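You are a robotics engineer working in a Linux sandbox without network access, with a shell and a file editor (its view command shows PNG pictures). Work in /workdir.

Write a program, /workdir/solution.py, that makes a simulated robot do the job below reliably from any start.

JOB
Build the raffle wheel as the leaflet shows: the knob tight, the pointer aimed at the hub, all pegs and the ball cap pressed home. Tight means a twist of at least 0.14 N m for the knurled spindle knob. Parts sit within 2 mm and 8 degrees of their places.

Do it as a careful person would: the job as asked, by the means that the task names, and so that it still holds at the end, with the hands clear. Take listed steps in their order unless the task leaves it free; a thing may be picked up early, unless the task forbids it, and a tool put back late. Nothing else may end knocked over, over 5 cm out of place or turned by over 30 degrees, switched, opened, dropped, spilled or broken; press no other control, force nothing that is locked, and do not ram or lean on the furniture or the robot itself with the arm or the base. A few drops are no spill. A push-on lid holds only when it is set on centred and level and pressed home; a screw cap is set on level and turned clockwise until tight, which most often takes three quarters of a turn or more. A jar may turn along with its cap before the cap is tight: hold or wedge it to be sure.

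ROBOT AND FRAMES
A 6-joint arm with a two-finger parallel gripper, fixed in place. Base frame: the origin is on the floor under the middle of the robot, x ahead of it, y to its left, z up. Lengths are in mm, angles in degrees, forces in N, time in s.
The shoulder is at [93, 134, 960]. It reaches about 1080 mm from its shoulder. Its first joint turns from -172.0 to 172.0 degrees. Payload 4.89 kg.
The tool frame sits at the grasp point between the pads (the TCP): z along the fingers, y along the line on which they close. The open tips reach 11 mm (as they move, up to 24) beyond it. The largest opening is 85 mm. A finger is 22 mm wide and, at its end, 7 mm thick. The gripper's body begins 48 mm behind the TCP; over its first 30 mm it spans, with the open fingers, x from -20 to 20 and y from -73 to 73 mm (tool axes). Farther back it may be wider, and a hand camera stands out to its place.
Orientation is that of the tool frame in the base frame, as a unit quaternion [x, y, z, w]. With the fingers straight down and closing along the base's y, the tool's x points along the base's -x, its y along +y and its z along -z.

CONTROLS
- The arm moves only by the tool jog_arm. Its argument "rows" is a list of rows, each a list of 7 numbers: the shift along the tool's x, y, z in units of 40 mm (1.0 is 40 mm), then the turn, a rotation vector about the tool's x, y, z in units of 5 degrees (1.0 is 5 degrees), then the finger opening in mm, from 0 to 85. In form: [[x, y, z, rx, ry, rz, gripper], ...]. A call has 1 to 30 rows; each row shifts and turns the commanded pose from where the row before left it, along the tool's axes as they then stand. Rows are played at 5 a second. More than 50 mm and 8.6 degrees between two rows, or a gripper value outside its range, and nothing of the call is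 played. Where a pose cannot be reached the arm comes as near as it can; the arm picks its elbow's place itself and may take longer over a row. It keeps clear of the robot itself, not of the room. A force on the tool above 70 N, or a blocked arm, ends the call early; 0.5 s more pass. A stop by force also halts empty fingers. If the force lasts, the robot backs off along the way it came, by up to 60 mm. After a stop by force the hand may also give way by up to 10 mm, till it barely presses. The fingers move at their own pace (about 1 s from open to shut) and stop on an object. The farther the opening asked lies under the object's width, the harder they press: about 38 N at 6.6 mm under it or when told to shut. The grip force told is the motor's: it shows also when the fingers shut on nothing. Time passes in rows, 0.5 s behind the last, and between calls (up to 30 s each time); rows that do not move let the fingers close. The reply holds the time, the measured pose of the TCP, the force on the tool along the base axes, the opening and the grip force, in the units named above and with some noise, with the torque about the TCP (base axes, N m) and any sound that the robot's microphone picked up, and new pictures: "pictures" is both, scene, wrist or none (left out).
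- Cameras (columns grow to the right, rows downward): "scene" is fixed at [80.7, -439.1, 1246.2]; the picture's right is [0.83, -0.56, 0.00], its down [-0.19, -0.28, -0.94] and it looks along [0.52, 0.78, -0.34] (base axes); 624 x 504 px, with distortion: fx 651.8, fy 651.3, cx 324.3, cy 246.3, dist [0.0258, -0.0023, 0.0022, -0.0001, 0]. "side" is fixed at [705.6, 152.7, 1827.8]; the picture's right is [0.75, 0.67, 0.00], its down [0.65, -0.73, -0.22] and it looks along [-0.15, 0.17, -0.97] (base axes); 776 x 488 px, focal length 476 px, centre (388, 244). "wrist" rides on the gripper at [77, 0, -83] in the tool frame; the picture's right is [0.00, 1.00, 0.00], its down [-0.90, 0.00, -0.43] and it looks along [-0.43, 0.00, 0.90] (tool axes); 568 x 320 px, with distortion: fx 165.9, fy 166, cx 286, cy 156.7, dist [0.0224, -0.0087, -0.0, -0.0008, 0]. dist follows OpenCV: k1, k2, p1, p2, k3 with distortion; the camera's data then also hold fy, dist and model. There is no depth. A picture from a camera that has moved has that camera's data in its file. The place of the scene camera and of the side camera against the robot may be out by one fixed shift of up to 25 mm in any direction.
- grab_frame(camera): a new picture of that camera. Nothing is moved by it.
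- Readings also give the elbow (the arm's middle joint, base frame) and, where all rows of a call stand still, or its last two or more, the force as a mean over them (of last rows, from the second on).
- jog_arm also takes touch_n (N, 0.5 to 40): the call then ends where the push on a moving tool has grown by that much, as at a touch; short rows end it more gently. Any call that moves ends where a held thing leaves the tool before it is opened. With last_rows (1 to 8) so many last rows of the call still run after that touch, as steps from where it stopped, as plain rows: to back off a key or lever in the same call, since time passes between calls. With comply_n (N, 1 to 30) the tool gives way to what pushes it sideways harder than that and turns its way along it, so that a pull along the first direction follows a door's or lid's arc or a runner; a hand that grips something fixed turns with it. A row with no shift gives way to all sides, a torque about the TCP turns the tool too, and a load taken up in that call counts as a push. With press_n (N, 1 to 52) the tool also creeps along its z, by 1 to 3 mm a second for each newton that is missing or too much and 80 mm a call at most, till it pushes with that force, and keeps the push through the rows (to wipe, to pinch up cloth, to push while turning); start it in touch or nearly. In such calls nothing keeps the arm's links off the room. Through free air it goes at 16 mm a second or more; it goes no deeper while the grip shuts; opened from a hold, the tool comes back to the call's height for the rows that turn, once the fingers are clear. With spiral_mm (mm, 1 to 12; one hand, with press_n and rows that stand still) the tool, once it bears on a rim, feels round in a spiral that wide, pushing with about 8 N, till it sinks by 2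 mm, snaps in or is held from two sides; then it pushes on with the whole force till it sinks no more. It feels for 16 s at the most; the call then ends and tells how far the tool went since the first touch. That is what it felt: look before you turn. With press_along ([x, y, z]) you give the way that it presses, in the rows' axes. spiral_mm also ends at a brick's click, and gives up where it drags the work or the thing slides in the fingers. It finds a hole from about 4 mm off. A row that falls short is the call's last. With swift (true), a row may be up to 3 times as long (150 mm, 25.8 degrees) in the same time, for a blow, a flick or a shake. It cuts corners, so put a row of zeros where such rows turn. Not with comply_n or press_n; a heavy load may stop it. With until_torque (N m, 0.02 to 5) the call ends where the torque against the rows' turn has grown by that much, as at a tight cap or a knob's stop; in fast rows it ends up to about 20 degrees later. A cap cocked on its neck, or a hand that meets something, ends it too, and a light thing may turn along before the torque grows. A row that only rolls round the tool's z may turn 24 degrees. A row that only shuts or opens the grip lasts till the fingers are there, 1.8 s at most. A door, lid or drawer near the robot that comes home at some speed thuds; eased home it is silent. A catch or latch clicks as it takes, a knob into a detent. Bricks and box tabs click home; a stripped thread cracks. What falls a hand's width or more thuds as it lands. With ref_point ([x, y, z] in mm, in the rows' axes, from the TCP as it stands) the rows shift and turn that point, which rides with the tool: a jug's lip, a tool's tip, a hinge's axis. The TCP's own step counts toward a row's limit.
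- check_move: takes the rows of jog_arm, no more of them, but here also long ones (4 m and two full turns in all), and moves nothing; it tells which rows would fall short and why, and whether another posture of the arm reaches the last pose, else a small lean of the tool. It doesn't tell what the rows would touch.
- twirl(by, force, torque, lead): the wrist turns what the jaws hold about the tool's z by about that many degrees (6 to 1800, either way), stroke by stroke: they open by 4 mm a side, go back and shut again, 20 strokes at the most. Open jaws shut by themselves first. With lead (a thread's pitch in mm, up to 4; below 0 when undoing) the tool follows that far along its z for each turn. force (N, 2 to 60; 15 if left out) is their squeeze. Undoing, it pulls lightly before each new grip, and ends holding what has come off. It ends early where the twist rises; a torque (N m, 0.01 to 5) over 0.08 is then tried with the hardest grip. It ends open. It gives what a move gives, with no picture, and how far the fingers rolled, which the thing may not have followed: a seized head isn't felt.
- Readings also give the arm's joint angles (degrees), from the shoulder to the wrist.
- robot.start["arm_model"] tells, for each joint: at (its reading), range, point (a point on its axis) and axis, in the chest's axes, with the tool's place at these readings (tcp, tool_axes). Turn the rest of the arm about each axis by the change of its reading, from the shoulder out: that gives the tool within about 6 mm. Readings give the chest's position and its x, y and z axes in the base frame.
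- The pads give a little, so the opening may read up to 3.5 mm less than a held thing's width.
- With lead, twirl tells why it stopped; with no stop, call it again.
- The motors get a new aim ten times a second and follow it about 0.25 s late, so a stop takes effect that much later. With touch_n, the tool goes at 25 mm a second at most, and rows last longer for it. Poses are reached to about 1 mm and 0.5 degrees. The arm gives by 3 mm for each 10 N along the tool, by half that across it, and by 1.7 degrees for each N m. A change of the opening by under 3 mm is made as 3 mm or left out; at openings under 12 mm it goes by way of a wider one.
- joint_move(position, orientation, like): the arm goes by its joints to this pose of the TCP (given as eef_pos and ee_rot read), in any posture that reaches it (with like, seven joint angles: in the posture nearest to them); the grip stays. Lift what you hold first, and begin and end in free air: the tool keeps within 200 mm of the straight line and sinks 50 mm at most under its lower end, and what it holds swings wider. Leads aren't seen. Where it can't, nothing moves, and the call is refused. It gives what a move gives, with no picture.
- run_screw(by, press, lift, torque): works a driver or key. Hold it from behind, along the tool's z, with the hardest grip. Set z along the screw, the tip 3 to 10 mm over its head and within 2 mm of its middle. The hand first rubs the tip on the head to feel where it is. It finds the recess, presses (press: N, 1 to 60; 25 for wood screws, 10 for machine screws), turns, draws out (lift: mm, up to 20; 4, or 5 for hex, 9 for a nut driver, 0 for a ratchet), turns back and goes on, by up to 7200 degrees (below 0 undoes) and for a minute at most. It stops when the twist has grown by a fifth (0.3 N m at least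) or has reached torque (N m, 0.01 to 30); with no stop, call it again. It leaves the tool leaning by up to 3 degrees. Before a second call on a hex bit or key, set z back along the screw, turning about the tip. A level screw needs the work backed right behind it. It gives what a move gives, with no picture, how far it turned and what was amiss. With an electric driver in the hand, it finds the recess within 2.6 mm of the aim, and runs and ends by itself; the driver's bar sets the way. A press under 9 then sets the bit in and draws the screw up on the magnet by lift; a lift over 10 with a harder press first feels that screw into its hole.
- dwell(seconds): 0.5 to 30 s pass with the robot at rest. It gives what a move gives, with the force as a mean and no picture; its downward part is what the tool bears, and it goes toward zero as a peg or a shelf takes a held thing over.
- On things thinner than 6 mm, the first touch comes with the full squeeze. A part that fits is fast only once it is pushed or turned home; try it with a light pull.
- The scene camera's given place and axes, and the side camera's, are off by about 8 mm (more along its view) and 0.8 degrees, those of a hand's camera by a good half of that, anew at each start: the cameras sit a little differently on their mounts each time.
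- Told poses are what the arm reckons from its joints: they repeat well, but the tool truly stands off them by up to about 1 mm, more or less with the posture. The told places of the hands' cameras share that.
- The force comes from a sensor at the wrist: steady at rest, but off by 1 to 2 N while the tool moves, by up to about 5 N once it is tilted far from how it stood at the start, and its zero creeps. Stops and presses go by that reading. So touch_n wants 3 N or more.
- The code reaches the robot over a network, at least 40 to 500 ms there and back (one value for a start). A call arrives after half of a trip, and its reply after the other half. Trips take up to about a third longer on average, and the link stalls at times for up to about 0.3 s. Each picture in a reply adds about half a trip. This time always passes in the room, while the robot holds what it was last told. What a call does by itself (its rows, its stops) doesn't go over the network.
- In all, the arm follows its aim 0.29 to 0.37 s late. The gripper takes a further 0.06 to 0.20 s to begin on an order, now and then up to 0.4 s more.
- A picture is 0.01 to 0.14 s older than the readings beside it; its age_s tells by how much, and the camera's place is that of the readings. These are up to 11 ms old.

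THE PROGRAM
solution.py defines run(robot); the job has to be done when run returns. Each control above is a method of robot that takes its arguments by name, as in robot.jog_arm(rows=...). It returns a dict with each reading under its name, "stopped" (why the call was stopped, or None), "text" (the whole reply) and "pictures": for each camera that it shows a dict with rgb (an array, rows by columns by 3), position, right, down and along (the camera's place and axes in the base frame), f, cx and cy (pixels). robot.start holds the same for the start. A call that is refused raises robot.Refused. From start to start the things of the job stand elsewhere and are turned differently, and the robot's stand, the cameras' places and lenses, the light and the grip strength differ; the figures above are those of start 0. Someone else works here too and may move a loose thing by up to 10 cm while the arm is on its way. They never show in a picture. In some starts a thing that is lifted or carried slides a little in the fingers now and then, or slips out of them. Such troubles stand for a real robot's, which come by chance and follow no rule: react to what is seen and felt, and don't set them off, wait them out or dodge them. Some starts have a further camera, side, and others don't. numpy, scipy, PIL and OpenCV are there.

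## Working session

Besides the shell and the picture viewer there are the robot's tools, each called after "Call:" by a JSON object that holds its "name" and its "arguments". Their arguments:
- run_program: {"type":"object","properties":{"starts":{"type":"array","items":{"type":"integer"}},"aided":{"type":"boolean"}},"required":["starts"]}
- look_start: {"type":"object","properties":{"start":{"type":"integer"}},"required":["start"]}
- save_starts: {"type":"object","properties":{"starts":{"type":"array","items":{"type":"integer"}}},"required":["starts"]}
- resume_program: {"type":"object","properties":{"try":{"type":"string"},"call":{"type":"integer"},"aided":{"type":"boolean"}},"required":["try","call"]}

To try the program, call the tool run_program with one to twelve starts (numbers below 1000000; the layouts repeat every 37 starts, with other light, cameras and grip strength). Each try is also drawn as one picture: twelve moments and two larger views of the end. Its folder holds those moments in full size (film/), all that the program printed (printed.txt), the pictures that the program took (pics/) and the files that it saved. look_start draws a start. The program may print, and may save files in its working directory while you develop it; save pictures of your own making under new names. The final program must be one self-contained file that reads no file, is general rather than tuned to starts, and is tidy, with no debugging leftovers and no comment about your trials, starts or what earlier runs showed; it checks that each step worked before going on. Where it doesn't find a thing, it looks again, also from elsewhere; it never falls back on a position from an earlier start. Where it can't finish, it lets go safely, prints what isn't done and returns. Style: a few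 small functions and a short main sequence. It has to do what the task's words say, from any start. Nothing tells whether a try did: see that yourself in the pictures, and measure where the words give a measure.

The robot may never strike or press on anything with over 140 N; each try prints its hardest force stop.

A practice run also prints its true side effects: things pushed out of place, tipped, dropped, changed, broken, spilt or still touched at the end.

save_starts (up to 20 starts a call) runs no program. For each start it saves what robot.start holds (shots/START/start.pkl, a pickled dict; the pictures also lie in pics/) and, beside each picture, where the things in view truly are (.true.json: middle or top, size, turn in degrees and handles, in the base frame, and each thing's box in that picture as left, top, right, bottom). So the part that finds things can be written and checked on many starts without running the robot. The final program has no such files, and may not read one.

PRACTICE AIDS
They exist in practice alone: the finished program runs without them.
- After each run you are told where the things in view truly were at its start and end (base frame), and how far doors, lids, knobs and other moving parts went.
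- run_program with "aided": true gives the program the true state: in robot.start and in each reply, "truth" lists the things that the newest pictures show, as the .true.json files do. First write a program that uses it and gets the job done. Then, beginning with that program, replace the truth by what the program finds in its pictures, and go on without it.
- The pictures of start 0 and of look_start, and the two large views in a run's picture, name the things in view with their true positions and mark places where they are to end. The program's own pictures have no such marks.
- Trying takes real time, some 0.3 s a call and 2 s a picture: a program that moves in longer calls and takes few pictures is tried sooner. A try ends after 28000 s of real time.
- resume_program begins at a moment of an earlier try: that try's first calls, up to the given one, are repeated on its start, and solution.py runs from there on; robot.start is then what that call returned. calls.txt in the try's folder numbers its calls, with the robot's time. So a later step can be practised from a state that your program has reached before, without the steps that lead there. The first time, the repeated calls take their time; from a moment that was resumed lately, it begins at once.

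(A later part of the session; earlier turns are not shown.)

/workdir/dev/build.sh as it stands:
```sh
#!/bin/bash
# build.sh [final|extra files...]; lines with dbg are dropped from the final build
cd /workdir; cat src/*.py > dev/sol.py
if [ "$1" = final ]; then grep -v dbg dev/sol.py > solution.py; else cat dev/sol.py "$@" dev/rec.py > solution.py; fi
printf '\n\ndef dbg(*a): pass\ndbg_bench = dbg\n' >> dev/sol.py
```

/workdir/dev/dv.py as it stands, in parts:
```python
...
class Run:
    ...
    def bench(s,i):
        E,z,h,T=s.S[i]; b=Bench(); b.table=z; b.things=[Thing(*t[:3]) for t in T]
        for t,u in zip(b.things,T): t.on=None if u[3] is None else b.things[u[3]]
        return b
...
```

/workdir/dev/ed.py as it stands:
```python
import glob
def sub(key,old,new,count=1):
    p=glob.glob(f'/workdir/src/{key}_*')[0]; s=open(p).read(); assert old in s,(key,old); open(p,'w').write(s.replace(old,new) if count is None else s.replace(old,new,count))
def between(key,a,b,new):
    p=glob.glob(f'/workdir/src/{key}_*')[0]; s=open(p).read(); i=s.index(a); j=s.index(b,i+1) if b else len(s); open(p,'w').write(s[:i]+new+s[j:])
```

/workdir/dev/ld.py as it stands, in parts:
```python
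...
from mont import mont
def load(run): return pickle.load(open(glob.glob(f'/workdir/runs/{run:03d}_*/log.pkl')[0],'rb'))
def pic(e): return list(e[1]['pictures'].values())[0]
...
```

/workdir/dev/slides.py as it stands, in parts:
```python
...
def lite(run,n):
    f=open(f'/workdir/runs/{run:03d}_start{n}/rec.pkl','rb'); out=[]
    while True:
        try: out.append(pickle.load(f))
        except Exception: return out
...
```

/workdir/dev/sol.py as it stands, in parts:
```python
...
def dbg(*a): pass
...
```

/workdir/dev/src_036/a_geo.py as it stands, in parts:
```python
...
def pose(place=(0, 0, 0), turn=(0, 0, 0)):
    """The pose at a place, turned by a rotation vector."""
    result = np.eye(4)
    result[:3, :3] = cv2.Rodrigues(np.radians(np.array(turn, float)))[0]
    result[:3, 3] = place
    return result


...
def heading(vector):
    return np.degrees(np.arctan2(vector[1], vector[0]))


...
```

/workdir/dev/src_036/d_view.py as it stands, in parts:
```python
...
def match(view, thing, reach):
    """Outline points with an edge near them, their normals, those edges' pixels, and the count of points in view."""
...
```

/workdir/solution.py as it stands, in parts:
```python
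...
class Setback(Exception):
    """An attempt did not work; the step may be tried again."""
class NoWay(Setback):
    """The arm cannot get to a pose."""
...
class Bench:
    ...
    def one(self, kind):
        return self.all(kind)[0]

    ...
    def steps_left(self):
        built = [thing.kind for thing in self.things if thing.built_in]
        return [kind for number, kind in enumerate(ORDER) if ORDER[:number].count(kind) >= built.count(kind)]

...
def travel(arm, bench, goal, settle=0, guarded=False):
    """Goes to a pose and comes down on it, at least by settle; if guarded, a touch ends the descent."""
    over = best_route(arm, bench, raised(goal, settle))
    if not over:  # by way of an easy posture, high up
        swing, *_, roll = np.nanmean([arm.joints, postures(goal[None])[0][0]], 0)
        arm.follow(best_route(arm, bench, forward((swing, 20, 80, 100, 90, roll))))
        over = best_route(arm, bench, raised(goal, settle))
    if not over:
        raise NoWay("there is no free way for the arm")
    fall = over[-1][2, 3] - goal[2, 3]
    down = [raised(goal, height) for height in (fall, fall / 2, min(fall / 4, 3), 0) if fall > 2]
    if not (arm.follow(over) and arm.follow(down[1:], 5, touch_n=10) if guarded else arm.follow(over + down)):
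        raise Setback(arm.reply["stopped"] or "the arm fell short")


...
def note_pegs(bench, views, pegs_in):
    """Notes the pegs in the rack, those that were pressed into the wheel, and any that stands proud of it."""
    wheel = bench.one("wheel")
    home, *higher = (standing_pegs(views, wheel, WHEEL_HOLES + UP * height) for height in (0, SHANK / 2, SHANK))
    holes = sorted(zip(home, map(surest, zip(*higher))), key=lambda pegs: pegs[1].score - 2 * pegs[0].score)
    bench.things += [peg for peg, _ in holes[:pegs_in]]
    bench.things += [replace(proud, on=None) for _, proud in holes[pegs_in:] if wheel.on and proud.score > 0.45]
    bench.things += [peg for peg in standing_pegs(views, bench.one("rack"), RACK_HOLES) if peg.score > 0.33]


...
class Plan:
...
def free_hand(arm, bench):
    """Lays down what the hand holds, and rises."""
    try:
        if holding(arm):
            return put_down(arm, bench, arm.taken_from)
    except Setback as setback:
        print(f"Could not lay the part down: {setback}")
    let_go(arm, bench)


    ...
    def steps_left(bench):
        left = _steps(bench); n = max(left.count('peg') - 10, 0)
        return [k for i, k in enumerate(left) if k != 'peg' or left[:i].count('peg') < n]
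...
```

```bash
cd /workdir; cat > /tmp/w.py <<'E'
import sys,time; sys.path.insert(0,'/workdir/dev')
from slides import *
def show_(run,n,a,b,name):
    L=lite(run,n); S={}; f=open(f'/workdir/runs/{run:03d}_start{n}/state.pkl','rb')
    while True:
        try: e=pickle.load(f); S[e[0]]=e[1:]
        except Exception: break
    for i in range(a,b):
        r=L[i][2]
        if 'eef_pos' not in r or not any(k in L[i][3] for k in ('slides_on','take_hold','put_down')): continue
        T=pose(r['eef_pos'],Rotation.from_quat(r['ee_rot']).as_rotvec(degrees=True))
        P=[(t['centre'],t['yaw'],t['tilt']) for t in r.get('truth') or [] if name in t['name'] or 'base' in t['name']]
        h=S[i][2]; B=[t for t in S[i][3] if t[0]=='base'][0][1]
        print(i,L[i][3][-4],'toolyaw %.1f'%(heading(T[:3,1])-90),'z',T[:3,2],'held tilt',h and (T@h[1])[:3,2],'base yaw %.1f'%heading(B[:,0]),P)
show_(36,344,700,870,'pillar')
E
python /tmp/w.py | cut -c1-220 | awk 'NR<14 || NR%2==0'; sed -n 292,308p runs/036_start344/dbg.txt | cut -c1-170
```

```text
713 travel toolyaw -259.5 z [ 0.  0. -1.] held tilt None base yaw -1.1 [([506.0, 435.0, 790.0], -1.0, 0), ([700.0, 418.0, 765.0], 11.0, 0)]
715 travel toolyaw -259.0 z [-0. -0. -1.] held tilt None base yaw -1.1 [([506.0, 435.0, 790.0], -1.0, 0), ([700.0, 418.0, 765.0], 11.0, 0)]
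717 lower toolyaw -259.0 z [-0. -0. -1.] held tilt None base yaw -1.1 [([506.0, 435.0, 790.0], -1.0, 0), ([700.0, 418.0, 765.0], 11.0, 0)]
718 lower toolyaw -259.0 z [-0. -0. -1.] held tilt None base yaw -1.1 [([506.0, 435.0, 790.0], -1.0, 0), ([700.0, 418.0, 765.0], 11.0, 0)]
719 pick_up toolyaw -259.0 z [-0. -0. -1.] held tilt None base yaw -1.1 [([506.0, 435.0, 790.0], -1.0, 0), ([700.0, 418.0, 765.0], 11.0, 0)]
730 lower toolyaw 88.9 z [ 0. -0. -1.] held tilt [-0.  0.  1.] base yaw -1.1 [([506.0, 435.0, 790.0], -1.0, 0), ([632.0, 432.0, 824.0], -1.0, 0)]
731 lower toolyaw 88.9 z [ 0. -0. -1.] held tilt [-0.  0.  1.] base yaw -1.1 [([506.0, 435.0, 790.0], -1.0, 0), ([631.0, 432.0, 824.0], -1.0, 0)]
742 lower toolyaw 88.9 z [ 0.01 -0.   -1.  ] held tilt [-0.01 -0.    1.  ] base yaw -1.1 [([506.0, 435.0, 790.0], -1.0, 0), ([631.0, 432.0, 824.0], -1.0, 0)]
743 lower toolyaw 88.9 z [ 0.01  0.   -1.  ] held tilt [-0.01 -0.    1.  ] base yaw -1.1 [([506.0, 435.0, 790.0], -1.0, 0), ([631.0, 432.0, 824.0], -1.0, 1)]
754 lower toolyaw 88.9 z [ 0.   -0.01 -1.  ] held tilt [-0.  0.  1.] base yaw -1.0 [([506.0, 435.0, 790.0], -1.0, 0), ([631.0, 432.0, 824.0], -1.0, 0)]
755 lower toolyaw 88.9 z [ 0.01 -0.   -1.  ] held tilt [-0.01 -0.    1.  ] base yaw -1.0 [([506.0, 435.0, 790.0], -1.0, 0), ([631.0, 432.0, 823.0], -1.0, 0)]
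766 lower toolyaw 88.9 z [ 0.01 -0.   -1.  ] held tilt [-0.01  0.    1.  ] base yaw -1.0 [([506.0, 435.0, 790.0], -1.0, 0), ([630.0, 432.0, 813.0], -1.0, 1)]
767 lower toolyaw 88.8 z [ 0. -0. -1.] held tilt [-0. -0.  1.] base yaw -1.0 [([506.0, 435.0, 790.0], -1.0, 0), ([630.0, 432.0, 809.0], -1.0, 0)]
778 lower toolyaw 88.9 z [-0. -0. -1.] held tilt [-0.  0.  1.] base yaw -1.1 [([505.0, 435.0, 790.0], -1.0, 0), ([630.0, 432.0, 809.0], -1.0, 0)]
790 lower toolyaw 88.9 z [ 0.01 -0.   -1.  ] held tilt [-0.01 -0.    1.  ] base yaw -1.0 [([505.0, 435.0, 790.0], -1.0, 0), ([630.0, 431.0, 809.0], -1.0, 0)]
802 lower toolyaw 88.9 z [ 0.  0. -1.] held tilt [-0.   -0.01  1.  ] base yaw -1.0 [([505.0, 434.0, 790.0], -2.0, 0), ([630.0, 429.0, 833.0], -1.0, 0)]
814 lower toolyaw 89.3 z [ 0.   -0.01 -1.  ] held tilt [-0.  0.  1.] base yaw -1.0 [([505.0, 434.0, 790.0], -2.0, 0), ([629.0, 430.0, 824.0], -1.0, 0)]
826 lower toolyaw 89.4 z [ 0.01 -0.   -1.  ] held tilt [-0.01  0.01  1.  ] base yaw -1.0 [([505.0, 434.0, 790.0], -2.0, 0), ([631.0, 430.0, 825.0], -1.0, 0)]
838 lower toolyaw 89.4 z [-0.    0.01 -1.  ] held tilt [0. 0. 1.] base yaw -1.0 [([505.0, 434.0, 790.0], -2.0, 0), ([631.0, 430.0, 833.0], -1.0, 1)]
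841 travel toolyaw -259.6 z [-0.    0.01 -1.  ] held tilt [-0. -0.  1.] base yaw -1.0 [([505.0, 434.0, 790.0], -2.0, 0), ([700.0, 418.0, 780.0], 10.0, 1)]
843 put_down toolyaw -259.6 z [-0.    0.01 -1.  ] held tilt [-0. -0.  1.] base yaw -1.0 [([505.0, 434.0, 790.0], -2.0, 0), ([699.0, 417.0, 765.0], 10.0, 0)]
[726 1532]   in hand 0.86 0.91 0.33 [-0.7   0.    1.17] 0.48
[729 1535]    aimed [-0.22  0.99 49.92]
[730 1538]    slide 5 38.22 [0.8, 1.1, -1.0]
[731 1539]    slide 9 38.12 [-0.1, 1.1, -0.8]
[731 1539]    try 0.99 0.24 False [-0.41 -0.21 38.12] [-0.1, 1.1, -0.8]
[733 1540]   in hand 0.8 0.87 0.48 [-0.14  0.    0.67] 1.04
[735 1543]   in hand 0.81 0.85 0.2 [-0.61  0.    0.89] 0.07
[735 1543]   pin 0.6 [-0.62 -0.26  0.  ] base 0.82 [-1.6  -1.78 -0.  ]
[738 1546]   in hand 0.81 0.87 0.42 [-0.21  0.    0.71] 0.86
[741 1549]    aimed [-0.3  -0.52 49.62]
[742 1552]    slide 5 37.82 [0.9, 1.4, -1.3]
[743 1553]    slide 9 37.72 [0.6, 1.5, -1.2]
[743 1553]    try -0.66 0.29 False [ 0.2   0.18 37.72] [0.6, 1.5, -1.2]
[745 1554]   in hand 0.85 0.9 0.46 [-0.23  0.    0.74] 1.03
[747 1557]   in hand 0.83 0.85 0.18 [-0.58  0.    0.8 ] 0.1
[747 1557]   pin 0.67 [-0.33 -0.5  -0.  ] base 0.86 [-0.96 -1.08 -0.  ]
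[750 1560]   in hand 0.83 0.89 0.52 [-0.11  0.    0.66] 1.18
```

```bash
cd /workdir; cat > /tmp/st.py <<'E'
import glob,re,collections,sys
T=collections.defaultdict(list)
for f in sorted(glob.glob('/workdir/runs/03[3-9]_*/dbg.txt')):
    kind=None; seq=[]; last=None
    for l in open(f):
        m=re.match(r'\[\d+ \d+\] (\w+) \[.*(True|False) cost',l)
        if m: kind=m[1]; seq=[]
        m=re.search(r'slide \d+ ([-\d.]+)',l)
        if m: last=round(float(m[1]))
        m=re.search(r' try \S+ \S+ (True|False)',l)
        if m:
            seq.append(last if kind not in('peg','cap') else 0)
            if m[1]=='True' or len(seq)==10: T[kind].append((f[14:26],seq)); seq=[]
for k,v in T.items():
    print(k,len(v),sorted(collections.Counter(len(s) for _,s in v).items()))
    if k not in ('peg','cap'): print('   ',[(n[-3:],s) for n,s in v if len(s)>2])
E
python /tmp/st.py
```

```text
collar 48 [(1, 45), (2, 2), (10, 1)]
    [('329', [45, 45, 37, 45, 44, 39, 55, 54, 54, 49])]
wheel 47 [(1, 44), (2, 2), (3, 1)]
    [('317', [36, 35, 0])]
washer 47 [(1, 43), (2, 2), (3, 2)]
    [('332', [4, 4, 3]), ('334', [4, 4, 3])]
knob 49 [(1, 47), (2, 1), (4, 1)]
    [('321', [10, 10, 10, 10])]
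peg 441 [(1, 250), (2, 101), (3, 35), (4, 24), (5, 11), (6, 5), (7, 3), (8, 1), (9, 5), (10, 6)]
pillar 46 [(1, 36), (2, 6), (3, 1), (6, 1), (10, 2)]
    [('325', [38, 37, 0]), ('321', [38, 38, 38, 38, 38, 38, 38, 38, 38, 38]), ('330', [38, 38, 38, 38, 37, 0]), ('344', [38, 38, 37, 23, 23, 24, 48, 39, 38, 38])]
pointer 45 [(1, 38), (2, 2), (5, 2), (8, 1), (9, 1), (10, 1)]
    [('329', [11, 11, 11, 3, 11, 11, 11, 11, 21, 21]), ('329', [3, 10, 3, 9, 2, 9, 11, 2, 2]), ('321', [8, 8, 17, 8, 8, 17, 8, 0]), ('336', [8, 10, 9, 10, 1]), ('342', [11, 12, 11, 21, 3])]
cap 44 [(1, 35), (2, 6), (3, 1), (4, 1), (5, 1)]
```

```bash
cd /workdir; grep -n "class NoWay" -B5 -A3 src/*.py; python - <<'E'
import sys; sys.path.insert(0,'dev')
from ed import *
sub('f','''        raise Setback(arm.reply["stopped"] or "the arm fell short")''','''        raise Setback(arm.reply["stopped"]) if arm.reply["stopped"] else NoWay("the arm fell short")''')
sub('g','''    wheel = bench.one("wheel")
    home, *higher''','''    wheel, pegs_due = bench.one("wheel"), bench.steps_left()[0] == "peg"
    home, *higher''')
sub('g','if wheel.on and proud.score > 0.45]','if pegs_due and proud.score > 0.47]')
E
dev/build.sh final; wc solution.py; awk 'length>120' solution.py; python - <<'E'
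import ast,re,collections
s=open('/workdir/solution.py').read(); t=ast.parse(s)
names=collections.Counter(re.findall(r'\w+',s))
for n in ast.walk(t):
    if isinstance(n,(ast.FunctionDef,ast.ClassDef)) and names[n.name]<2: print('unused',n.name)
    if isinstance(n,ast.alias) and names[(n.asname or n.name).split('.')[0]]<2: print('unused import',n.name)
    if isinstance(n,ast.FunctionDef):
        st=[x.id for x in ast.walk(n) if isinstance(x,ast.Name) and isinstance(x.ctx,ast.Store)]+[a.arg for a in n.args.args]
        ld={x.id for x in ast.walk(n) if isinstance(x,ast.Name) and isinstance(x.ctx,ast.Load)}
        u=[x for x in st if x not in ld and x not in('_','self')]
        if u: print(n.name,u)
for n in t.body:
    if isinstance(n,ast.Assign):
        for x in ast.walk(n.targets[0]):
            if isinstance(x,ast.Name) and names[x.id]<2: print('unused const',x.id)
E
sed -n 1,60p solution.py
```

```text
src/a_geo.py-18-
src/a_geo.py-19-class Setback(Exception):
src/a_geo.py-20-    """An attempt did not work; the step may be tried again."""
src/a_geo.py-21-
src/a_geo.py-22-
src/a_geo.py:23:class NoWay(Setback):
src/a_geo.py-24-    """The arm cannot get to a pose."""
src/a_geo.py-25-
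src/a_geo.py-26-
 1625 10398 79315 solution.py
"""Builds the raffle wheel: collar, wheel, washer, knob, twelve pegs, pillar, pointer and ball cap.

Things are found by their colour and measured by fitting their outlines to the hand camera's pictures.
Lengths are in mm, angles in degrees and forces in N; a pose is a 4 x 4 matrix in the base frame.
"""
from contextlib import suppress
from copy import copy, deepcopy
from dataclasses import dataclass, replace
from functools import cache
from itertools import combinations, product

import cv2
import numpy as np
from numpy.linalg import inv, norm
from scipy.optimize import least_squares
from scipy.spatial.transform import Rotation


class Setback(Exception):
    """An attempt did not work; the step may be tried again."""


class NoWay(Setback):
    """The arm cannot get to a pose."""


# ---------------------------------------------------------------- geometry

UP = np.array([0.0, 0.0, 1.0])


def pose(place=(0, 0, 0), turn=(0, 0, 0)):
    """The pose at a place, turned by a rotation vector."""
    result = np.eye(4)
    result[:3, :3] = cv2.Rodrigues(np.radians(np.array(turn, float)))[0]
    result[:3, 3] = place
    return result


def level(place=(0, 0, 0), yaw=0):
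    return pose(place, UP * yaw)


def hand_pose(place, yaw, lean):
    """Fingers down, then leaning towards the heading yaw; a lean below zero raises the camera."""
    return level(place, yaw) @ pose(turn=(0, 180 - lean, 0))


def raised(frame, height):
    return pose(UP * height) @ frame


def carry(frame, points):
    return np.asarray(points) @ frame[:3, :3].T + frame[:3, 3]


def unit(vector):
    return vector / (norm(vector, axis=-1, keepdims=True) + 1e-9)
```

```bash
cd /workdir; python - <<'E'
import sys; sys.path.insert(0,'dev')
from ed import *
sub('j','''    except Setback as setback:
        print(f"Could not lay''','''    except (Setback, arm.robot.Refused) as setback:
        print(f"Could not lay''')
E
dev/build.sh final; python -c "import ast;ast.parse(open('solution.py').read())"; grep -c "dbg\|truth" solution.py; cp -r src dev/src_037; cp solution.py dev/final_037.py
```

```text
0
```

Call:
{"name": "run_program", "arguments": {"starts": [352,353,354,355,356,357,358,359,360,361,362,363]}}

```text
start 352: the program ran to its end; ended at 1467 s after 810 calls; force stops 0; side effects: none; picture: runs/037_start352/film.png
truly, at the start (base frame, mm): raffle wheel base middle [450.0, 440.0, 790.0], turned 0.0 degrees; brass thrust collar middle [890.0, 475.0, 755.0], turned 166.0 degrees; number wheel middle [88.0, 383.0, 766.0], turned 58.0 degrees; blue fibre washer middle [899.0, 272.0, 752.0], turned -42.0 degrees; green pillar middle [511.0, 279.0, 765.0], turned -144.0 degrees; brass pointer middle [666.0, 286.0, 755.0], turned 4.0 degrees; knurled spindle knob middle [841.0, 318.0, 760.0], turned -90.0 degrees; wheel peg middle [656.0, 414.0, 756.0], turned 145.0 degrees; wheel peg middle [717.0, 459.0, 772.0], turned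 0.0 degrees; wheel peg middle [654.0, 359.0, 756.0], turned 60.0 degrees; wheel peg middle [805.0, 393.0, 756.0], turned -125.0 degrees; wheel peg middle [630.0, 517.0, 756.0], turned 66.0 degrees; wheel peg middle [717.0, 505.0, 772.0], turned 0.0 degrees; wheel peg middle [763.0, 505.0, 772.0], turned 0.0 degrees; wheel peg middle [842.0, 488.0, 756.0], turned -97.0 degrees; wheel peg middle [671.0, 551.0, 772.0], turned 0.0 degrees
truly, at the end (base frame, mm): raffle wheel base middle [450.0, 440.0, 790.0], turned 0.0 degrees; brass thrust collar middle [425.0, 440.0, 776.0], turned -80.0 degrees; number wheel middle [425.0, 440.0, 797.0], turned 27.0 degrees; blue fibre washer middle [425.0, 440.0, 815.0], turned -10.0 degrees; green pillar middle [574.0, 440.0, 786.0], turned -90.0 degrees; brass pointer middle [563.0, 440.0, 806.0], turned 0.0 degrees; knurled spindle knob middle [425.0, 440.0, 829.0], turned -70.0 degrees; wheel peg middle [332.0, 470.0, 801.0], turned 150.0 degrees; wheel peg middle [498.0, 506.0, 801.0], turned 28.0 degrees; wheel peg middle [491.0, 368.0, 800.0], turned -37.0 degrees; wheel peg middle [404.0, 536.0, 801.0], turned -17.0 degrees; wheel peg middle [518.0, 410.0, 801.0], turned -16.0 degrees; wheel peg middle [446.0, 345.0, 801.0], turned 27.0 degrees; wheel peg middle [352.0, 375.0, 801.0], turned 42.0 degrees; wheel peg middle [329.0, 420.0, 801.0], turned -77.0 degrees; wheel peg middle [359.0, 513.0, 801.0], turned 42.0 degrees
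Setback: the peg is not where it was
The raffle wheel is built.

start 353: the program ran to its end; ended at 1344 s after 894 calls; force stops 0; side effects: none; picture: runs/037_start353/film.png
truly, at the start (base frame, mm): raffle wheel base middle [367.0, 430.0, 790.0], turned -4.0 degrees; brass thrust collar middle [368.0, 242.0, 755.0], turned 179.0 degrees; number wheel middle [12.0, 417.0, 766.0], turned 85.0 degrees; blue fibre washer middle [818.0, 447.0, 752.0], turned 101.0 degrees; green pillar middle [647.0, 269.0, 765.0], turned -92.0 degrees; brass pointer middle [671.0, 349.0, 755.0], turned 72.0 degrees; knurled spindle knob middle [594.0, 342.0, 760.0], turned 19.0 degrees; wheel peg middle [571.0, 459.0, 772.0], turned 0.0 degrees; wheel peg middle [617.0, 459.0, 772.0], turned 0.0 degrees; wheel peg middle [693.0, 288.0, 756.0], turned 7.0 degrees; wheel peg middle [766.0, 400.0, 756.0], turned 132.0 degrees; wheel peg middle [571.0, 505.0, 772.0], turned 0.0 degrees; wheel peg middle [617.0, 505.0, 772.0], turned 0.0 degrees; wheel peg middle [663.0, 505.0, 772.0], turned 0.0 degrees; wheel peg middle [709.0, 505.0, 772.0], turned 0.0 degrees; wheel peg middle [571.0, 551.0, 772.0], turned 0.0 degrees
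truly, at the end (base frame, mm): raffle wheel base middle [367.0, 430.0, 790.0], turned -4.0 degrees; number wheel middle [342.0, 432.0, 797.0], turned 26.0 degrees; blue fibre washer middle [342.0, 432.0, 815.0], turned 149.0 degrees; green pillar middle [491.0, 422.0, 786.0], turned -94.0 degrees; brass pointer middle [481.0, 423.0, 806.0], turned -3.0 degrees; knurled spindle knob middle [342.0, 431.0, 829.0], turned 62.0 degrees; wheel peg middle [438.0, 451.0, 801.0], turned 12.0 degrees; wheel peg middle [311.0, 339.0, 801.0], turned 42.0 degrees; wheel peg middle [407.0, 358.0, 801.0], turned -67.0 degrees; wheel peg middle [323.0, 528.0, 801.0], turned 146.0 degrees; wheel peg middle [246.0, 413.0, 801.0], turned 27.0 degrees; wheel peg middle [374.0, 524.0, 801.0], turned 12.0 degrees; wheel peg middle [435.0, 400.0, 801.0], turned -20.0 degrees; wheel peg middle [416.0, 496.0, 801.0], turned 41.0 degrees; wheel peg middle [268.0, 367.0, 801.0], turned 41.0 degrees; wheel peg middle [249.0, 463.0, 801.0], turned 25.0 degrees
Setback: the collar is not where it was
The raffle wheel is built.

start 354: the program ran to its end; ended at 1282 s after 799 calls; force stops 0; side effects: none; picture: runs/037_start354/film.png
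truly, at the start (base frame, mm): raffle wheel base middle [832.0, 26.0, 790.0], turned -132.0 degrees; brass thrust collar middle [550.0, -16.0, 755.0], turned 137.0 degrees; number wheel middle [1058.0, 264.0, 766.0], turned -19.0 degrees; blue fibre washer middle [688.0, 123.0, 752.0], turned 75.0 degrees; green pillar middle [620.0, -143.0, 765.0], turned -48.0 degrees; brass pointer middle [554.0, -110.0, 755.0], turned -163.0 degrees; knurled spindle knob middle [442.0, -256.0, 760.0], turned 91.0 degrees; wheel peg middle [699.0, -163.0, 772.0], turned -135.0 degrees; wheel peg middle [666.0, -195.0, 772.0], turned -135.0 degrees; wheel peg middle [634.0, -228.0, 772.0], turned -135.0 degrees; wheel peg middle [601.0, -260.0, 772.0], turned -135.0 degrees; wheel peg middle [669.0, -103.0, 756.0], turned -167.0 degrees; wheel peg middle [699.0, -228.0, 772.0], turned -135.0 degrees; wheel peg middle [666.0, -260.0, 772.0], turned -135.0 degrees; wheel peg middle [548.0, -313.0, 756.0], turned -2.0 degrees; wheel peg middle [764.0, -228.0, 772.0], turned -135.0 degrees
truly, at the end (base frame, mm): raffle wheel base middle [831.0, 26.0, 790.0], turned -132.0 degrees; brass thrust collar middle [848.0, 44.0, 776.0], turned 142.0 degrees; number wheel middle [848.0, 44.0, 797.0], turned -69.0 degrees; blue fibre washer middle [848.0, 44.0, 815.0], turned 63.0 degrees; green pillar middle [747.0, -67.0, 786.0], turned -42.0 degrees; brass pointer middle [754.0, -58.0, 806.0], turned -132.0 degrees; knurled spindle knob middle [848.0, 44.0, 829.0], turned 71.0 degrees; wheel peg middle [838.0, 142.0, 801.0], turned -54.0 degrees; wheel peg middle [808.0, -45.0, 801.0], turned -145.0 degrees; wheel peg middle [751.0, 34.0, 801.0], turned -99.0 degrees; wheel peg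 middle [888.0, 133.0, 801.0], turned -84.0 degrees; wheel peg middle [905.0, -35.0, 801.0], turned -128.0 degrees; wheel peg middle [937.0, 4.0, 801.0], turned -71.0 degrees; wheel peg middle [769.0, -13.0, 801.0], turned -115.0 degrees; wheel peg middle [791.0, 124.0, 801.0], turned 114.0 degrees; wheel peg middle [928.0, 101.0, 801.0], turned -100.0 degrees
The raffle wheel is built.

start 355: the program ran to its end; ended at 1775 s after 963 calls; force stops 0; side effects: none; picture: runs/037_start355/film.png
truly, at the start (base frame, mm): raffle wheel base middle [459.0, 433.0, 790.0], turned -1.0 degrees; brass thrust collar middle [655.0, 285.0, 755.0], turned 139.0 degrees; number wheel middle [122.0, 385.0, 766.0], turned 32.0 degrees; blue fibre washer middle [845.0, 389.0, 752.0], turned 111.0 degrees; green pillar middle [525.0, 259.0, 765.0], turned -136.0 degrees; brass pointer middle [785.0, 326.0, 755.0], turned -151.0 degrees; knurled spindle knob middle [862.0, 276.0, 760.0], turned -161.0 degrees; wheel peg middle [659.0, 341.0, 756.0], turned 118.0 degrees; wheel peg middle [717.0, 459.0, 772.0], turned 0.0 degrees; wheel peg middle [763.0, 459.0, 772.0], turned 0.0 degrees; wheel peg middle [891.0, 455.0, 756.0], turned -8.0 degrees; wheel peg middle [671.0, 505.0, 772.0], turned 0.0 degrees; wheel peg middle [717.0, 505.0, 772.0], turned 0.0 degrees; wheel peg middle [763.0, 505.0, 772.0], turned 0.0 degrees; wheel peg middle [924.0, 361.0, 756.0], turned 5.0 degrees; wheel peg middle [671.0, 551.0, 772.0], turned 0.0 degrees
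truly, at the end (base frame, mm): raffle wheel base middle [459.0, 433.0, 790.0], turned -1.0 degrees; brass thrust collar middle [434.0, 433.0, 776.0], turned 150.0 degrees; number wheel middle [434.0, 434.0, 797.0], turned 30.0 degrees; blue fibre washer middle [434.0, 434.0, 815.0], turned 139.0 degrees; green pillar middle [584.0, 432.0, 786.0], turned -91.0 degrees; brass pointer middle [572.0, 432.0, 806.0], turned -1.0 degrees; knurled spindle knob middle [434.0, 434.0, 829.0], turned 177.0 degrees; wheel peg middle [339.0, 459.0, 801.0], turned -180.0 degrees; wheel peg middle [529.0, 408.0, 801.0], turned 15.0 degrees; wheel peg middle [459.0, 528.0, 801.0], turned 31.0 degrees; wheel peg middle [459.0, 339.0, 801.0], turned -59.0 degrees; wheel peg middle [340.0, 408.0, 801.0], turned 45.0 degrees; wheel peg middle [503.0, 503.0, 801.0], turned 30.0 degrees; wheel peg middle [409.0, 528.0, 801.0], turned 45.0 degrees; wheel peg middle [503.0, 364.0, 801.0], turned -76.0 degrees; wheel peg middle [529.0, 459.0, 801.0], turned 16.0 degrees
Setback: the peg did not go home
The raffle wheel is built.

start 356: the program ran to its end; ended at 2312 s after 1286 calls; force stops 0; side effects: none; picture: runs/037_start356/film.png
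truly, at the start (base frame, mm): raffle wheel base middle [400.0, 440.0, 790.0], turned 0.0 degrees; brass thrust collar middle [734.0, 321.0, 755.0], turned -49.0 degrees; number wheel middle [58.0, 410.0, 766.0], turned 25.0 degrees; blue fibre washer middle [559.0, 269.0, 752.0], turned 91.0 degrees; green pillar middle [836.0, 528.0, 765.0], turned -39.0 degrees; brass pointer middle [652.0, 315.0, 755.0], turned -24.0 degrees; knurled spindle knob middle [674.0, 245.0, 760.0], turned 35.0 degrees; wheel peg middle [691.0, 393.0, 756.0], turned -2.0 degrees; wheel peg middle [667.0, 459.0, 772.0], turned 0.0 degrees; wheel peg middle [713.0, 459.0, 772.0], turned 0.0 degrees; wheel peg middle [746.0, 379.0, 756.0], turned 174.0 degrees; wheel peg middle [621.0, 505.0, 772.0], turned 0.0 degrees; wheel peg middle [667.0, 505.0, 772.0], turned 0.0 degrees; wheel peg middle [713.0, 505.0, 772.0], turned 0.0 degrees; wheel peg middle [759.0, 505.0, 772.0], turned 0.0 degrees; wheel peg middle [621.0, 551.0, 772.0], turned 0.0 degrees
truly, at the end (base frame, mm): raffle wheel base middle [400.0, 440.0, 790.0], turned 0.0 degrees; brass thrust collar middle [375.0, 440.0, 776.0], turned -5.0 degrees; number wheel middle [376.0, 440.0, 797.0], turned -31.0 degrees; blue fibre washer middle [375.0, 440.0, 815.0], turned 114.0 degrees; green pillar middle [526.0, 440.0, 786.0], turned 90.0 degrees; brass pointer middle [513.0, 440.0, 806.0], turned 0.0 degrees; knurled spindle knob middle [375.0, 440.0, 829.0], turned 72.0 degrees; wheel peg middle [349.0, 346.0, 801.0], turned -64.0 degrees; wheel peg middle [399.0, 345.0, 801.0], turned -31.0 degrees; wheel peg middle [470.0, 413.0, 801.0], turned -32.0 degrees; wheel peg middle [402.0, 534.0, 801.0], turned 180.0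 degrees; wheel peg middle [280.0, 416.0, 801.0], turned 17.0 degrees; wheel peg middle [305.0, 372.0, 801.0], turned 44.0 degrees; wheel peg middle [282.0, 467.0, 801.0], turned 45.0 degrees; wheel peg middle [446.0, 508.0, 801.0], turned 44.0 degrees; wheel peg middle [307.0, 510.0, 801.0], turned 15.0 degrees
Setback: the collar is not where it was
Setback: there is no free way for the arm
Setback: stopped in row 6: the held thing left the tool; the commanded pose is now the measured one
Setback: the peg did not go home
The raffle wheel is built.

start 357: the program ran to its end; ended at 2029 s after 1247 calls; force stops 0; side effects: none; picture: runs/037_start357/film.png
truly, at the start (base frame, mm): raffle wheel base middle [402.0, 448.0, 790.0], turned -179.0 degrees; brass thrust collar middle [671.0, 493.0, 755.0], turned 122.0 degrees; number wheel middle [75.0, 500.0, 766.0], turned 29.0 degrees; blue fibre washer middle [808.0, 420.0, 752.0], turned -3.0 degrees; green pillar middle [430.0, 645.0, 765.0], turned -24.0 degrees; brass pointer middle [608.0, 429.0, 755.0], turned -29.0 degrees; knurled spindle knob middle [706.0, 417.0, 760.0], turned 34.0 degrees; wheel peg middle [621.0, 559.0, 772.0], turned 0.0 degrees; wheel peg middle [667.0, 559.0, 772.0], turned 0.0 degrees; wheel peg middle [713.0, 559.0, 772.0], turned 0.0 degrees; wheel peg middle [827.0, 505.0, 756.0], turned 56.0 degrees; wheel peg middle [557.0, 611.0, 756.0], turned -88.0 degrees; wheel peg middle [667.0, 605.0, 772.0], turned 0.0 degrees; wheel peg middle [713.0, 605.0, 772.0], turned 0.0 degrees; wheel peg middle [759.0, 605.0, 772.0], turned 0.0 degrees; wheel peg middle [621.0, 651.0, 772.0], turned 0.0 degrees
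truly, at the end (base frame, mm): raffle wheel base middle [403.0, 448.0, 790.0], turned -179.0 degrees; brass thrust collar middle [428.0, 449.0, 776.0], turned 107.0 degrees; number wheel middle [428.0, 449.0, 797.0], turned 29.0 degrees; blue fibre washer middle [428.0, 449.0, 815.0], turned 79.0 degrees; green pillar middle [278.0, 446.0, 786.0], turned 1.0 degrees; brass pointer middle [289.0, 447.0, 806.0], turned -179.0 degrees; knurled spindle knob middle [428.0, 449.0, 829.0], turned 26.0 degrees; wheel peg middle [405.0, 544.0, 801.0], turned -2.0 degrees; wheel peg middle [523.0, 472.0, 801.0], turned -16.0 degrees; wheel peg middle [522.0, 421.0, 801.0], turned 0.0 degrees; wheel peg middle [334.0, 477.0, 801.0], turned 133.0 degrees; wheel peg middle [357.0, 381.0, 801.0], turned -48.0 degrees; wheel peg middle [451.0, 354.0, 801.0], turned -46.0 degrees; wheel peg middle [496.0, 378.0, 801.0], turned -32.0 degrees; wheel peg middle [361.0, 520.0, 801.0], turned 13.0 degrees; wheel peg middle [499.0, 517.0, 801.0], turned -31.0 degrees
Setback: the collar did not go home
Setback: the peg did not go home
The raffle wheel is built.

start 358: the program ran to its end; ended at 1673 s after 880 calls; force stops 0; side effects: none; picture: runs/037_start358/film.png
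truly, at the start (base frame, mm): raffle wheel base middle [350.0, 440.0, 790.0], turned 0.0 degrees; brass thrust collar middle [629.0, 286.0, 755.0], turned 175.0 degrees; number wheel middle [-10.0, 406.0, 766.0], turned -114.0 degrees; blue fibre washer middle [554.0, 334.0, 752.0], turned -156.0 degrees; green pillar middle [818.0, 502.0, 765.0], turned 24.0 degrees; brass pointer middle [667.0, 363.0, 755.0], turned -12.0 degrees; knurled spindle knob middle [704.0, 278.0, 760.0], turned 0.0 degrees; wheel peg middle [561.0, 391.0, 756.0], turned -29.0 degrees; wheel peg middle [629.0, 412.0, 756.0], turned 131.0 degrees; wheel peg middle [663.0, 459.0, 772.0], turned 0.0 degrees; wheel peg middle [746.0, 400.0, 756.0], turned -92.0 degrees; wheel peg middle [571.0, 505.0, 772.0], turned 0.0 degrees; wheel peg middle [617.0, 505.0, 772.0], turned 0.0 degrees; wheel peg middle [663.0, 505.0, 772.0], turned 0.0 degrees; wheel peg middle [709.0, 505.0, 772.0], turned 0.0 degrees; wheel peg middle [537.0, 522.0, 756.0], turned -118.0 degrees
truly, at the end (base frame, mm): raffle wheel base middle [350.0, 440.0, 790.0], turned 0.0 degrees; brass thrust collar middle [325.0, 440.0, 776.0], turned -151.0 degrees; number wheel middle [325.0, 440.0, 797.0], turned -121.0 degrees; blue fibre washer middle [325.0, 440.0, 815.0], turned -99.0 degrees; green pillar middle [475.0, 440.0, 786.0], turned 0.0 degrees; brass pointer middle [463.0, 440.0, 806.0], turned -1.0 degrees; knurled spindle knob middle [325.0, 440.0, 829.0], turned 18.0 degrees; wheel peg middle [298.0, 346.0, 801.0], turned -18.0 degrees; wheel peg middle [257.0, 511.0, 801.0], turned 157.0 degrees; wheel peg middle [231.0, 467.0, 801.0], turned 75.0 degrees; wheel peg middle [420.0, 413.0, 801.0],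 turned -62.0 degrees; wheel peg middle [396.0, 508.0, 801.0], turned 29.0 degrees; wheel peg middle [353.0, 534.0, 800.0], turned 59.0 degrees; wheel peg middle [302.0, 535.0, 801.0], turned -31.0 degrees; wheel peg middle [393.0, 370.0, 801.0], turned 29.0 degrees; wheel peg middle [255.0, 372.0, 801.0], turned 104.0 degrees
Setback: there was no room to grip the peg
The raffle wheel is built.

start 359: the program ran to its end; ended at 1583 s after 1039 calls; force stops 0; side effects: none; picture: runs/037_start359/film.png
truly, at the start (base frame, mm): raffle wheel base middle [382.0, 457.0, 790.0], turned -175.0 degrees; brass thrust collar middle [586.0, 377.0, 755.0], turned 135.0 degrees; number wheel middle [29.0, 507.0, 766.0], turned -122.0 degrees; blue fibre washer middle [822.0, 451.0, 752.0], turned 16.0 degrees; green pillar middle [741.0, 482.0, 765.0], turned 179.0 degrees; brass pointer middle [698.0, 419.0, 755.0], turned -20.0 degrees; knurled spindle knob middle [695.0, 344.0, 760.0], turned -144.0 degrees; wheel peg middle [588.0, 523.0, 756.0], turned -134.0 degrees; wheel peg middle [667.0, 559.0, 772.0], turned 0.0 degrees; wheel peg middle [713.0, 559.0, 772.0], turned 0.0 degrees; wheel peg middle [678.0, 470.0, 756.0], turned 22.0 degrees; wheel peg middle [452.0, 635.0, 756.0], turned -71.0 degrees; wheel peg middle [667.0, 605.0, 772.0], turned 0.0 degrees; wheel peg middle [713.0, 605.0, 772.0], turned 0.0 degrees; wheel peg middle [827.0, 636.0, 756.0], turned 155.0 degrees; wheel peg middle [621.0, 651.0, 772.0], turned 0.0 degrees
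truly, at the end (base frame, mm): raffle wheel base middle [382.0, 457.0, 790.0], turned -175.0 degrees; brass thrust collar middle [407.0, 459.0, 776.0], turned 123.0 degrees; number wheel middle [407.0, 460.0, 797.0], turned 153.0 degrees; blue fibre washer middle [407.0, 460.0, 815.0], turned 3.0 degrees; green pillar middle [257.0, 445.0, 786.0], turned -84.0 degrees; brass pointer middle [269.0, 447.0, 806.0], turned -175.0 degrees; knurled spindle knob middle [407.0, 459.0, 829.0], turned -123.0 degrees; wheel peg middle [427.0, 555.0, 801.0], turned -175.0 degrees; wheel peg middle [342.0, 387.0, 802.0], turned 33.0 degrees; wheel peg middle [503.0, 439.0, 801.0], turned 33.0 degrees; wheel peg middle [334.0, 525.0, 801.0], turned 141.0 degrees; wheel peg middle [387.0, 364.0, 801.0], turned -42.0 degrees; wheel peg middle [480.0, 394.0, 801.0], turned 3.0 degrees; wheel peg middle [472.0, 532.0, 801.0], turned -12.0 degrees; wheel peg middle [311.0, 480.0, 801.0], turned 172.0 degrees; wheel peg middle [500.0, 490.0, 801.0], turned 19.0 degrees
Setback: the pictures of the wheel do not agree
The raffle wheel is built.

start 360: the program ran to its end; ended at 1277 s after 719 calls; force stops 0; side effects: none; picture: runs/037_start360/film.png
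truly, at the start (base frame, mm): raffle wheel base middle [384.0, 458.0, 790.0], turned -48.0 degrees; brass thrust collar middle [528.0, 142.0, 755.0], turned -100.0 degrees; number wheel middle [108.0, 757.0, 766.0], turned -31.0 degrees; blue fibre washer middle [738.0, 170.0, 752.0], turned -64.0 degrees; green pillar middle [596.0, 102.0, 765.0], turned 16.0 degrees; brass pointer middle [603.0, 200.0, 755.0], turned -46.0 degrees; knurled spindle knob middle [487.0, 240.0, 760.0], turned 115.0 degrees; wheel peg middle [541.0, 268.0, 756.0], turned -140.0 degrees; wheel peg middle [619.0, 313.0, 772.0], turned -45.0 degrees; wheel peg middle [652.0, 280.0, 772.0], turned -45.0 degrees; wheel peg middle [673.0, 149.0, 756.0], turned -151.0 degrees; wheel peg middle [619.0, 378.0, 772.0], turned -45.0 degrees; wheel peg middle [652.0, 345.0, 772.0], turned -45.0 degrees; wheel peg middle [684.0, 313.0, 772.0], turned -45.0 degrees; wheel peg middle [789.0, 142.0, 756.0], turned 68.0 degrees; wheel peg middle [652.0, 410.0, 772.0], turned -45.0 degrees
truly, at the end (base frame, mm): raffle wheel base middle [383.0, 458.0, 790.0], turned -48.0 degrees; brass thrust collar middle [367.0, 477.0, 776.0], turned -51.0 degrees; number wheel middle [367.0, 477.0, 797.0], turned -78.0 degrees; blue fibre washer middle [366.0, 477.0, 815.0], turned 28.0 degrees; green pillar middle [467.0, 366.0, 786.0], turned 42.0 degrees; brass pointer middle [460.0, 374.0, 806.0], turned -48.0 degrees; knurled spindle knob middle [366.0, 477.0, 829.0], turned 137.0 degrees; wheel peg middle [362.0, 379.0, 801.0], turned -40.0 degrees; wheel peg middle [280.0, 432.0, 801.0], turned 12.0 degrees; wheel peg middle [314.0, 394.0, 801.0], turned -18.0 degrees; wheel peg middle [454.0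, 521.0, 801.0], turned -70.0 degrees; wheel peg middle [269.0, 481.0, 801.0], turned 16.0 degrees; wheel peg middle [371.0, 575.0, 801.0], turned -3.0 degrees; wheel peg middle [411.0, 389.0, 801.0], turned -18.0 degrees; wheel peg middle [420.0, 559.0, 801.0], turned 104.0 degrees; wheel peg middle [464.0, 472.0, 801.0], turned -33.0 degrees
Setback: stopped in row 10: the held thing left the tool; the commanded pose is now the measured one
The raffle wheel is built.

start 361: the program ran to its end; ended at 1781 s after 1113 calls; force stops 0; side effects: none; picture: runs/037_start361/film.png
truly, at the start (base frame, mm): raffle wheel base middle [596.0, 197.0, 790.0], turned -47.0 degrees; brass thrust collar middle [992.0, -158.0, 755.0], turned 149.0 degrees; number wheel middle [366.0, 420.0, 766.0], turned -43.0 degrees; blue fibre washer middle [689.0, -67.0, 752.0], turned 159.0 degrees; green pillar middle [607.0, -55.0, 765.0], turned 106.0 degrees; brass pointer middle [756.0, -107.0, 755.0], turned 165.0 degrees; knurled spindle knob middle [728.0, -189.0, 760.0], turned -88.0 degrees; wheel peg middle [685.0, 31.0, 756.0], turned 44.0 degrees; wheel peg middle [756.0, 30.0, 756.0], turned 52.0 degrees; wheel peg middle [796.0, -52.0, 756.0], turned -19.0 degrees; wheel peg middle [858.0, -191.0, 756.0], turned 7.0 degrees; wheel peg middle [768.0, 92.0, 756.0], turned -7.0 degrees; wheel peg middle [864.0, 62.0, 772.0], turned -45.0 degrees; wheel peg middle [897.0, 30.0, 772.0], turned -45.0 degrees; wheel peg middle [929.0, -3.0, 772.0], turned -45.0 degrees; wheel peg middle [833.0, 149.0, 756.0], turned 6.0 degrees
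truly, at the end (base frame, mm): raffle wheel base middle [595.0, 196.0, 790.0], turned -46.0 degrees; brass thrust collar middle [578.0, 215.0, 776.0], turned 170.0 degrees; number wheel middle [578.0, 215.0, 797.0], turned -44.0 degrees; blue fibre washer middle [578.0, 215.0, 815.0], turned 180.0 degrees; green pillar middle [682.0, 106.0, 786.0], turned 134.0 degrees; brass pointer middle [674.0, 114.0, 806.0], turned -46.0 degrees; knurled spindle knob middle [578.0, 215.0, 829.0], turned -26.0 degrees; wheel peg middle [480.0, 212.0, 801.0], turned 139.0 degrees; wheel peg middle [527.0, 298.0, 801.0], turned 177.0 degrees; wheel peg middle [581.0, 117.0, 801.0], turned -89.0 degrees; wheel peg middle [531.0, 129.0, 800.0], turned -76.0 degrees; wheel peg middle [664.0, 168.0, 800.0], turned -89.0 degrees; wheel peg middle [662.0, 266.0, 801.0], turned 16.0 degrees; wheel peg middle [576.0, 313.0, 801.0], turned 17.0 degrees; wheel peg middle [625.0, 301.0, 801.0], turned 2.0 degrees; wheel peg middle [492.0, 262.0, 801.0], turned 124.0 degrees
Setback: the peg is not where it was
Setback: the peg did not go home
The raffle wheel is built.

start 362: the program ran to its end; ended at 2030 s after 1188 calls; force stops 0; side effects: none; picture: runs/037_start362/film.png
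truly, at the start (base frame, mm): raffle wheel base middle [501.0, 431.0, 790.0], turned -2.0 degrees; brass thrust collar middle [886.0, 308.0, 755.0], turned 172.0 degrees; number wheel middle [148.0, 364.0, 766.0], turned -77.0 degrees; blue fibre washer middle [948.0, 512.0, 752.0], turned -140.0 degrees; green pillar middle [695.0, 263.0, 765.0], turned 160.0 degrees; brass pointer middle [810.0, 363.0, 755.0], turned 16.0 degrees; knurled spindle knob middle [745.0, 278.0, 760.0], turned 92.0 degrees; wheel peg middle [733.0, 349.0, 756.0], turned -180.0 degrees; wheel peg middle [767.0, 459.0, 772.0], turned 0.0 degrees; wheel peg middle [751.0, 398.0, 756.0], turned -45.0 degrees; wheel peg middle [886.0, 366.0, 756.0], turned 163.0 degrees; wheel peg middle [721.0, 505.0, 772.0], turned 0.0 degrees; wheel peg middle [767.0, 505.0, 772.0], turned 0.0 degrees; wheel peg middle [813.0, 505.0, 772.0], turned 0.0 degrees; wheel peg middle [931.0, 497.0, 757.0], turned -77.0 degrees; wheel peg middle [684.0, 537.0, 756.0], turned -88.0 degrees
truly, at the end (base frame, mm): raffle wheel base middle [500.0, 430.0, 790.0], turned -2.0 degrees; brass thrust collar middle [475.0, 431.0, 776.0], turned 146.0 degrees; number wheel middle [476.0, 431.0, 797.0], turned -94.0 degrees; blue fibre washer middle [475.0, 431.0, 815.0], turned -41.0 degrees; green pillar middle [625.0, 425.0, 786.0], turned 177.0 degrees; brass pointer middle [614.0, 426.0, 806.0], turned -3.0 degrees; knurled spindle knob middle [475.0, 431.0, 829.0], turned -10.0 degrees; wheel peg middle [568.0, 399.0, 801.0], turned -94.0 degrees; wheel peg middle [572.0, 450.0, 801.0], turned 26.0 degrees; wheel peg middle [494.0, 335.0, 801.0], turned -47.0 degrees; wheel peg middle [457.0, 528.0, 801.0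], turned 139.0 degrees; wheel peg middle [550.0, 495.0, 801.0], turned 26.0 degrees; wheel peg middle [540.0, 357.0, 801.0], turned 40.0 degrees; wheel peg middle [383.0, 464.0, 801.0], turned 41.0 degrees; wheel peg middle [401.0, 367.0, 801.0], turned -77.0 degrees; wheel peg middle [412.0, 506.0, 801.0], turned -169.0 degrees
Setback: the peg is not where it was
The raffle wheel is built.

start 363: the program ran to its end; ended at 2600 s after 1363 calls; force stops 0; side effects: none; picture: runs/037_start363/film.png
truly, at the start (base frame, mm): raffle wheel base middle [350.0, 540.0, 790.0], turned 0.0 degrees; brass thrust collar middle [829.0, 396.0, 755.0], turned -120.0 degrees; number wheel middle [-22.0, 547.0, 766.0], turned -90.0 degrees; blue fibre washer middle [557.0, 471.0, 752.0], turned -42.0 degrees; green pillar middle [563.0, 377.0, 765.0], turned -143.0 degrees; brass pointer middle [692.0, 481.0, 755.0], turned 98.0 degrees; knurled spindle knob middle [745.0, 489.0, 760.0], turned 2.0 degrees; wheel peg middle [571.0, 559.0, 772.0], turned 0.0 degrees; wheel peg middle [617.0, 559.0, 772.0], turned 0.0 degrees; wheel peg middle [663.0, 559.0, 772.0], turned 0.0 degrees; wheel peg middle [618.0, 437.0, 756.0], turned 75.0 degrees; wheel peg middle [532.0, 591.0, 756.0], turned 14.0 degrees; wheel peg middle [617.0, 605.0, 772.0], turned 0.0 degrees; wheel peg middle [663.0, 605.0, 772.0], turned 0.0 degrees; wheel peg middle [709.0, 605.0, 772.0], turned 0.0 degrees; wheel peg middle [533.0, 623.0, 756.0], turned 124.0 degrees
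truly, at the end (base frame, mm): raffle wheel base middle [350.0, 540.0, 790.0], turned 0.0 degrees; brass thrust collar middle [325.0, 540.0, 776.0], turned -74.0 degrees; number wheel middle [325.0, 540.0, 797.0], turned -88.0 degrees; blue fibre washer middle [325.0, 540.0, 815.0], turned -8.0 degrees; green pillar middle [475.0, 540.0, 786.0], turned -180.0 degrees; brass pointer middle [464.0, 540.0, 806.0], turned 0.0 degrees; knurled spindle knob middle [325.0, 540.0, 829.0], turned 54.0 degrees; wheel peg middle [419.0, 568.0, 801.0], turned 2.0 degrees; wheel peg middle [297.0, 634.0, 801.0], turned 31.0 degrees; wheel peg middle [392.0, 611.0, 801.0], turned 2.0 degrees; wheel peg middle [303.0, 444.0, 801.0], turned 152.0 degrees; wheel peg middle [397.0, 473.0, 802.0], turned -27.0 degrees; wheel peg middle [254.0, 607.0, 801.0], turned 3.0 degrees; wheel peg middle [231.0, 511.0, 801.0], turned 16.0 degrees; wheel peg middle [421.0, 517.0, 801.0], turned 2.0 degrees; wheel peg middle [230.0, 562.0, 800.0], turned -117.0 degrees
Setback: the washer is not where it was
Setback: there is no free way for the arm
Setback: there is no free way for the arm
Setback: there is no free way for the arm
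Setback: there is no free way for the arm
Setback: there is no free way for the arm
Setback: there was no room to grip the peg
The raffle wheel is built.
```

```bash
cd /workdir; ls runs/037_start352 runs/037_start352/film; ls runs/037_start352/pics | tail -4; ls runs/037_start352/pics | wc -l; python -c "
from PIL import Image; import glob
for f in sorted(glob.glob('runs/037_start352/film/*'))[-3:]: print(f, Image.open(f).size if f.endswith('png') or f.endswith('jpg') else '')"
```

```text
runs/037_start352:
calls.txt
film
film.png
pics
printed.txt
solution.py

runs/037_start352/film:
00_0s.png
01_43s.png
02_72s.png
03_119s.png
04_208s.png
05_296s.png
06_367s.png
07_642s.png
08_888s.png
09_1154s.png
10_1279s.png
11_1467s.png
844_wrist.json
844_wrist.png
847_wrist.json
847_wrist.png
412
runs/037_start352/film/09_1154s.png (640, 400)
runs/037_start352/film/10_1279s.png (640, 400)
runs/037_start352/film/11_1467s.png (640, 400)
```

```bash
cd /workdir; cat > dev/ends.py <<'E'
"ends.py RUN: the last wrist picture the program took and the film's last moment, for each start"
import sys,glob,cv2,numpy as np
run=int(sys.argv[1]); ims=[]
for d in sorted(glob.glob(f'/workdir/runs/{run:03d}_*')):
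    a=cv2.imread(sorted(glob.glob(d+'/film/*.png'))[-1]).astype(int)
    F=cv2.imread(d+'/film.png'); b=F[600:,640:]
    a=a.astype(np.uint8); im=np.hstack([a,b]); cv2.putText(im,d[-3:],(5,25),0,.9,(0,255,0),2); ims.append(im)
for k in range(0,len(ims),4): cv2.imwrite(f'/tmp/end{k//4}.png',np.vstack(ims[k:k+4]))
E
python dev/ends.py 37
```

```text
(no output)
```

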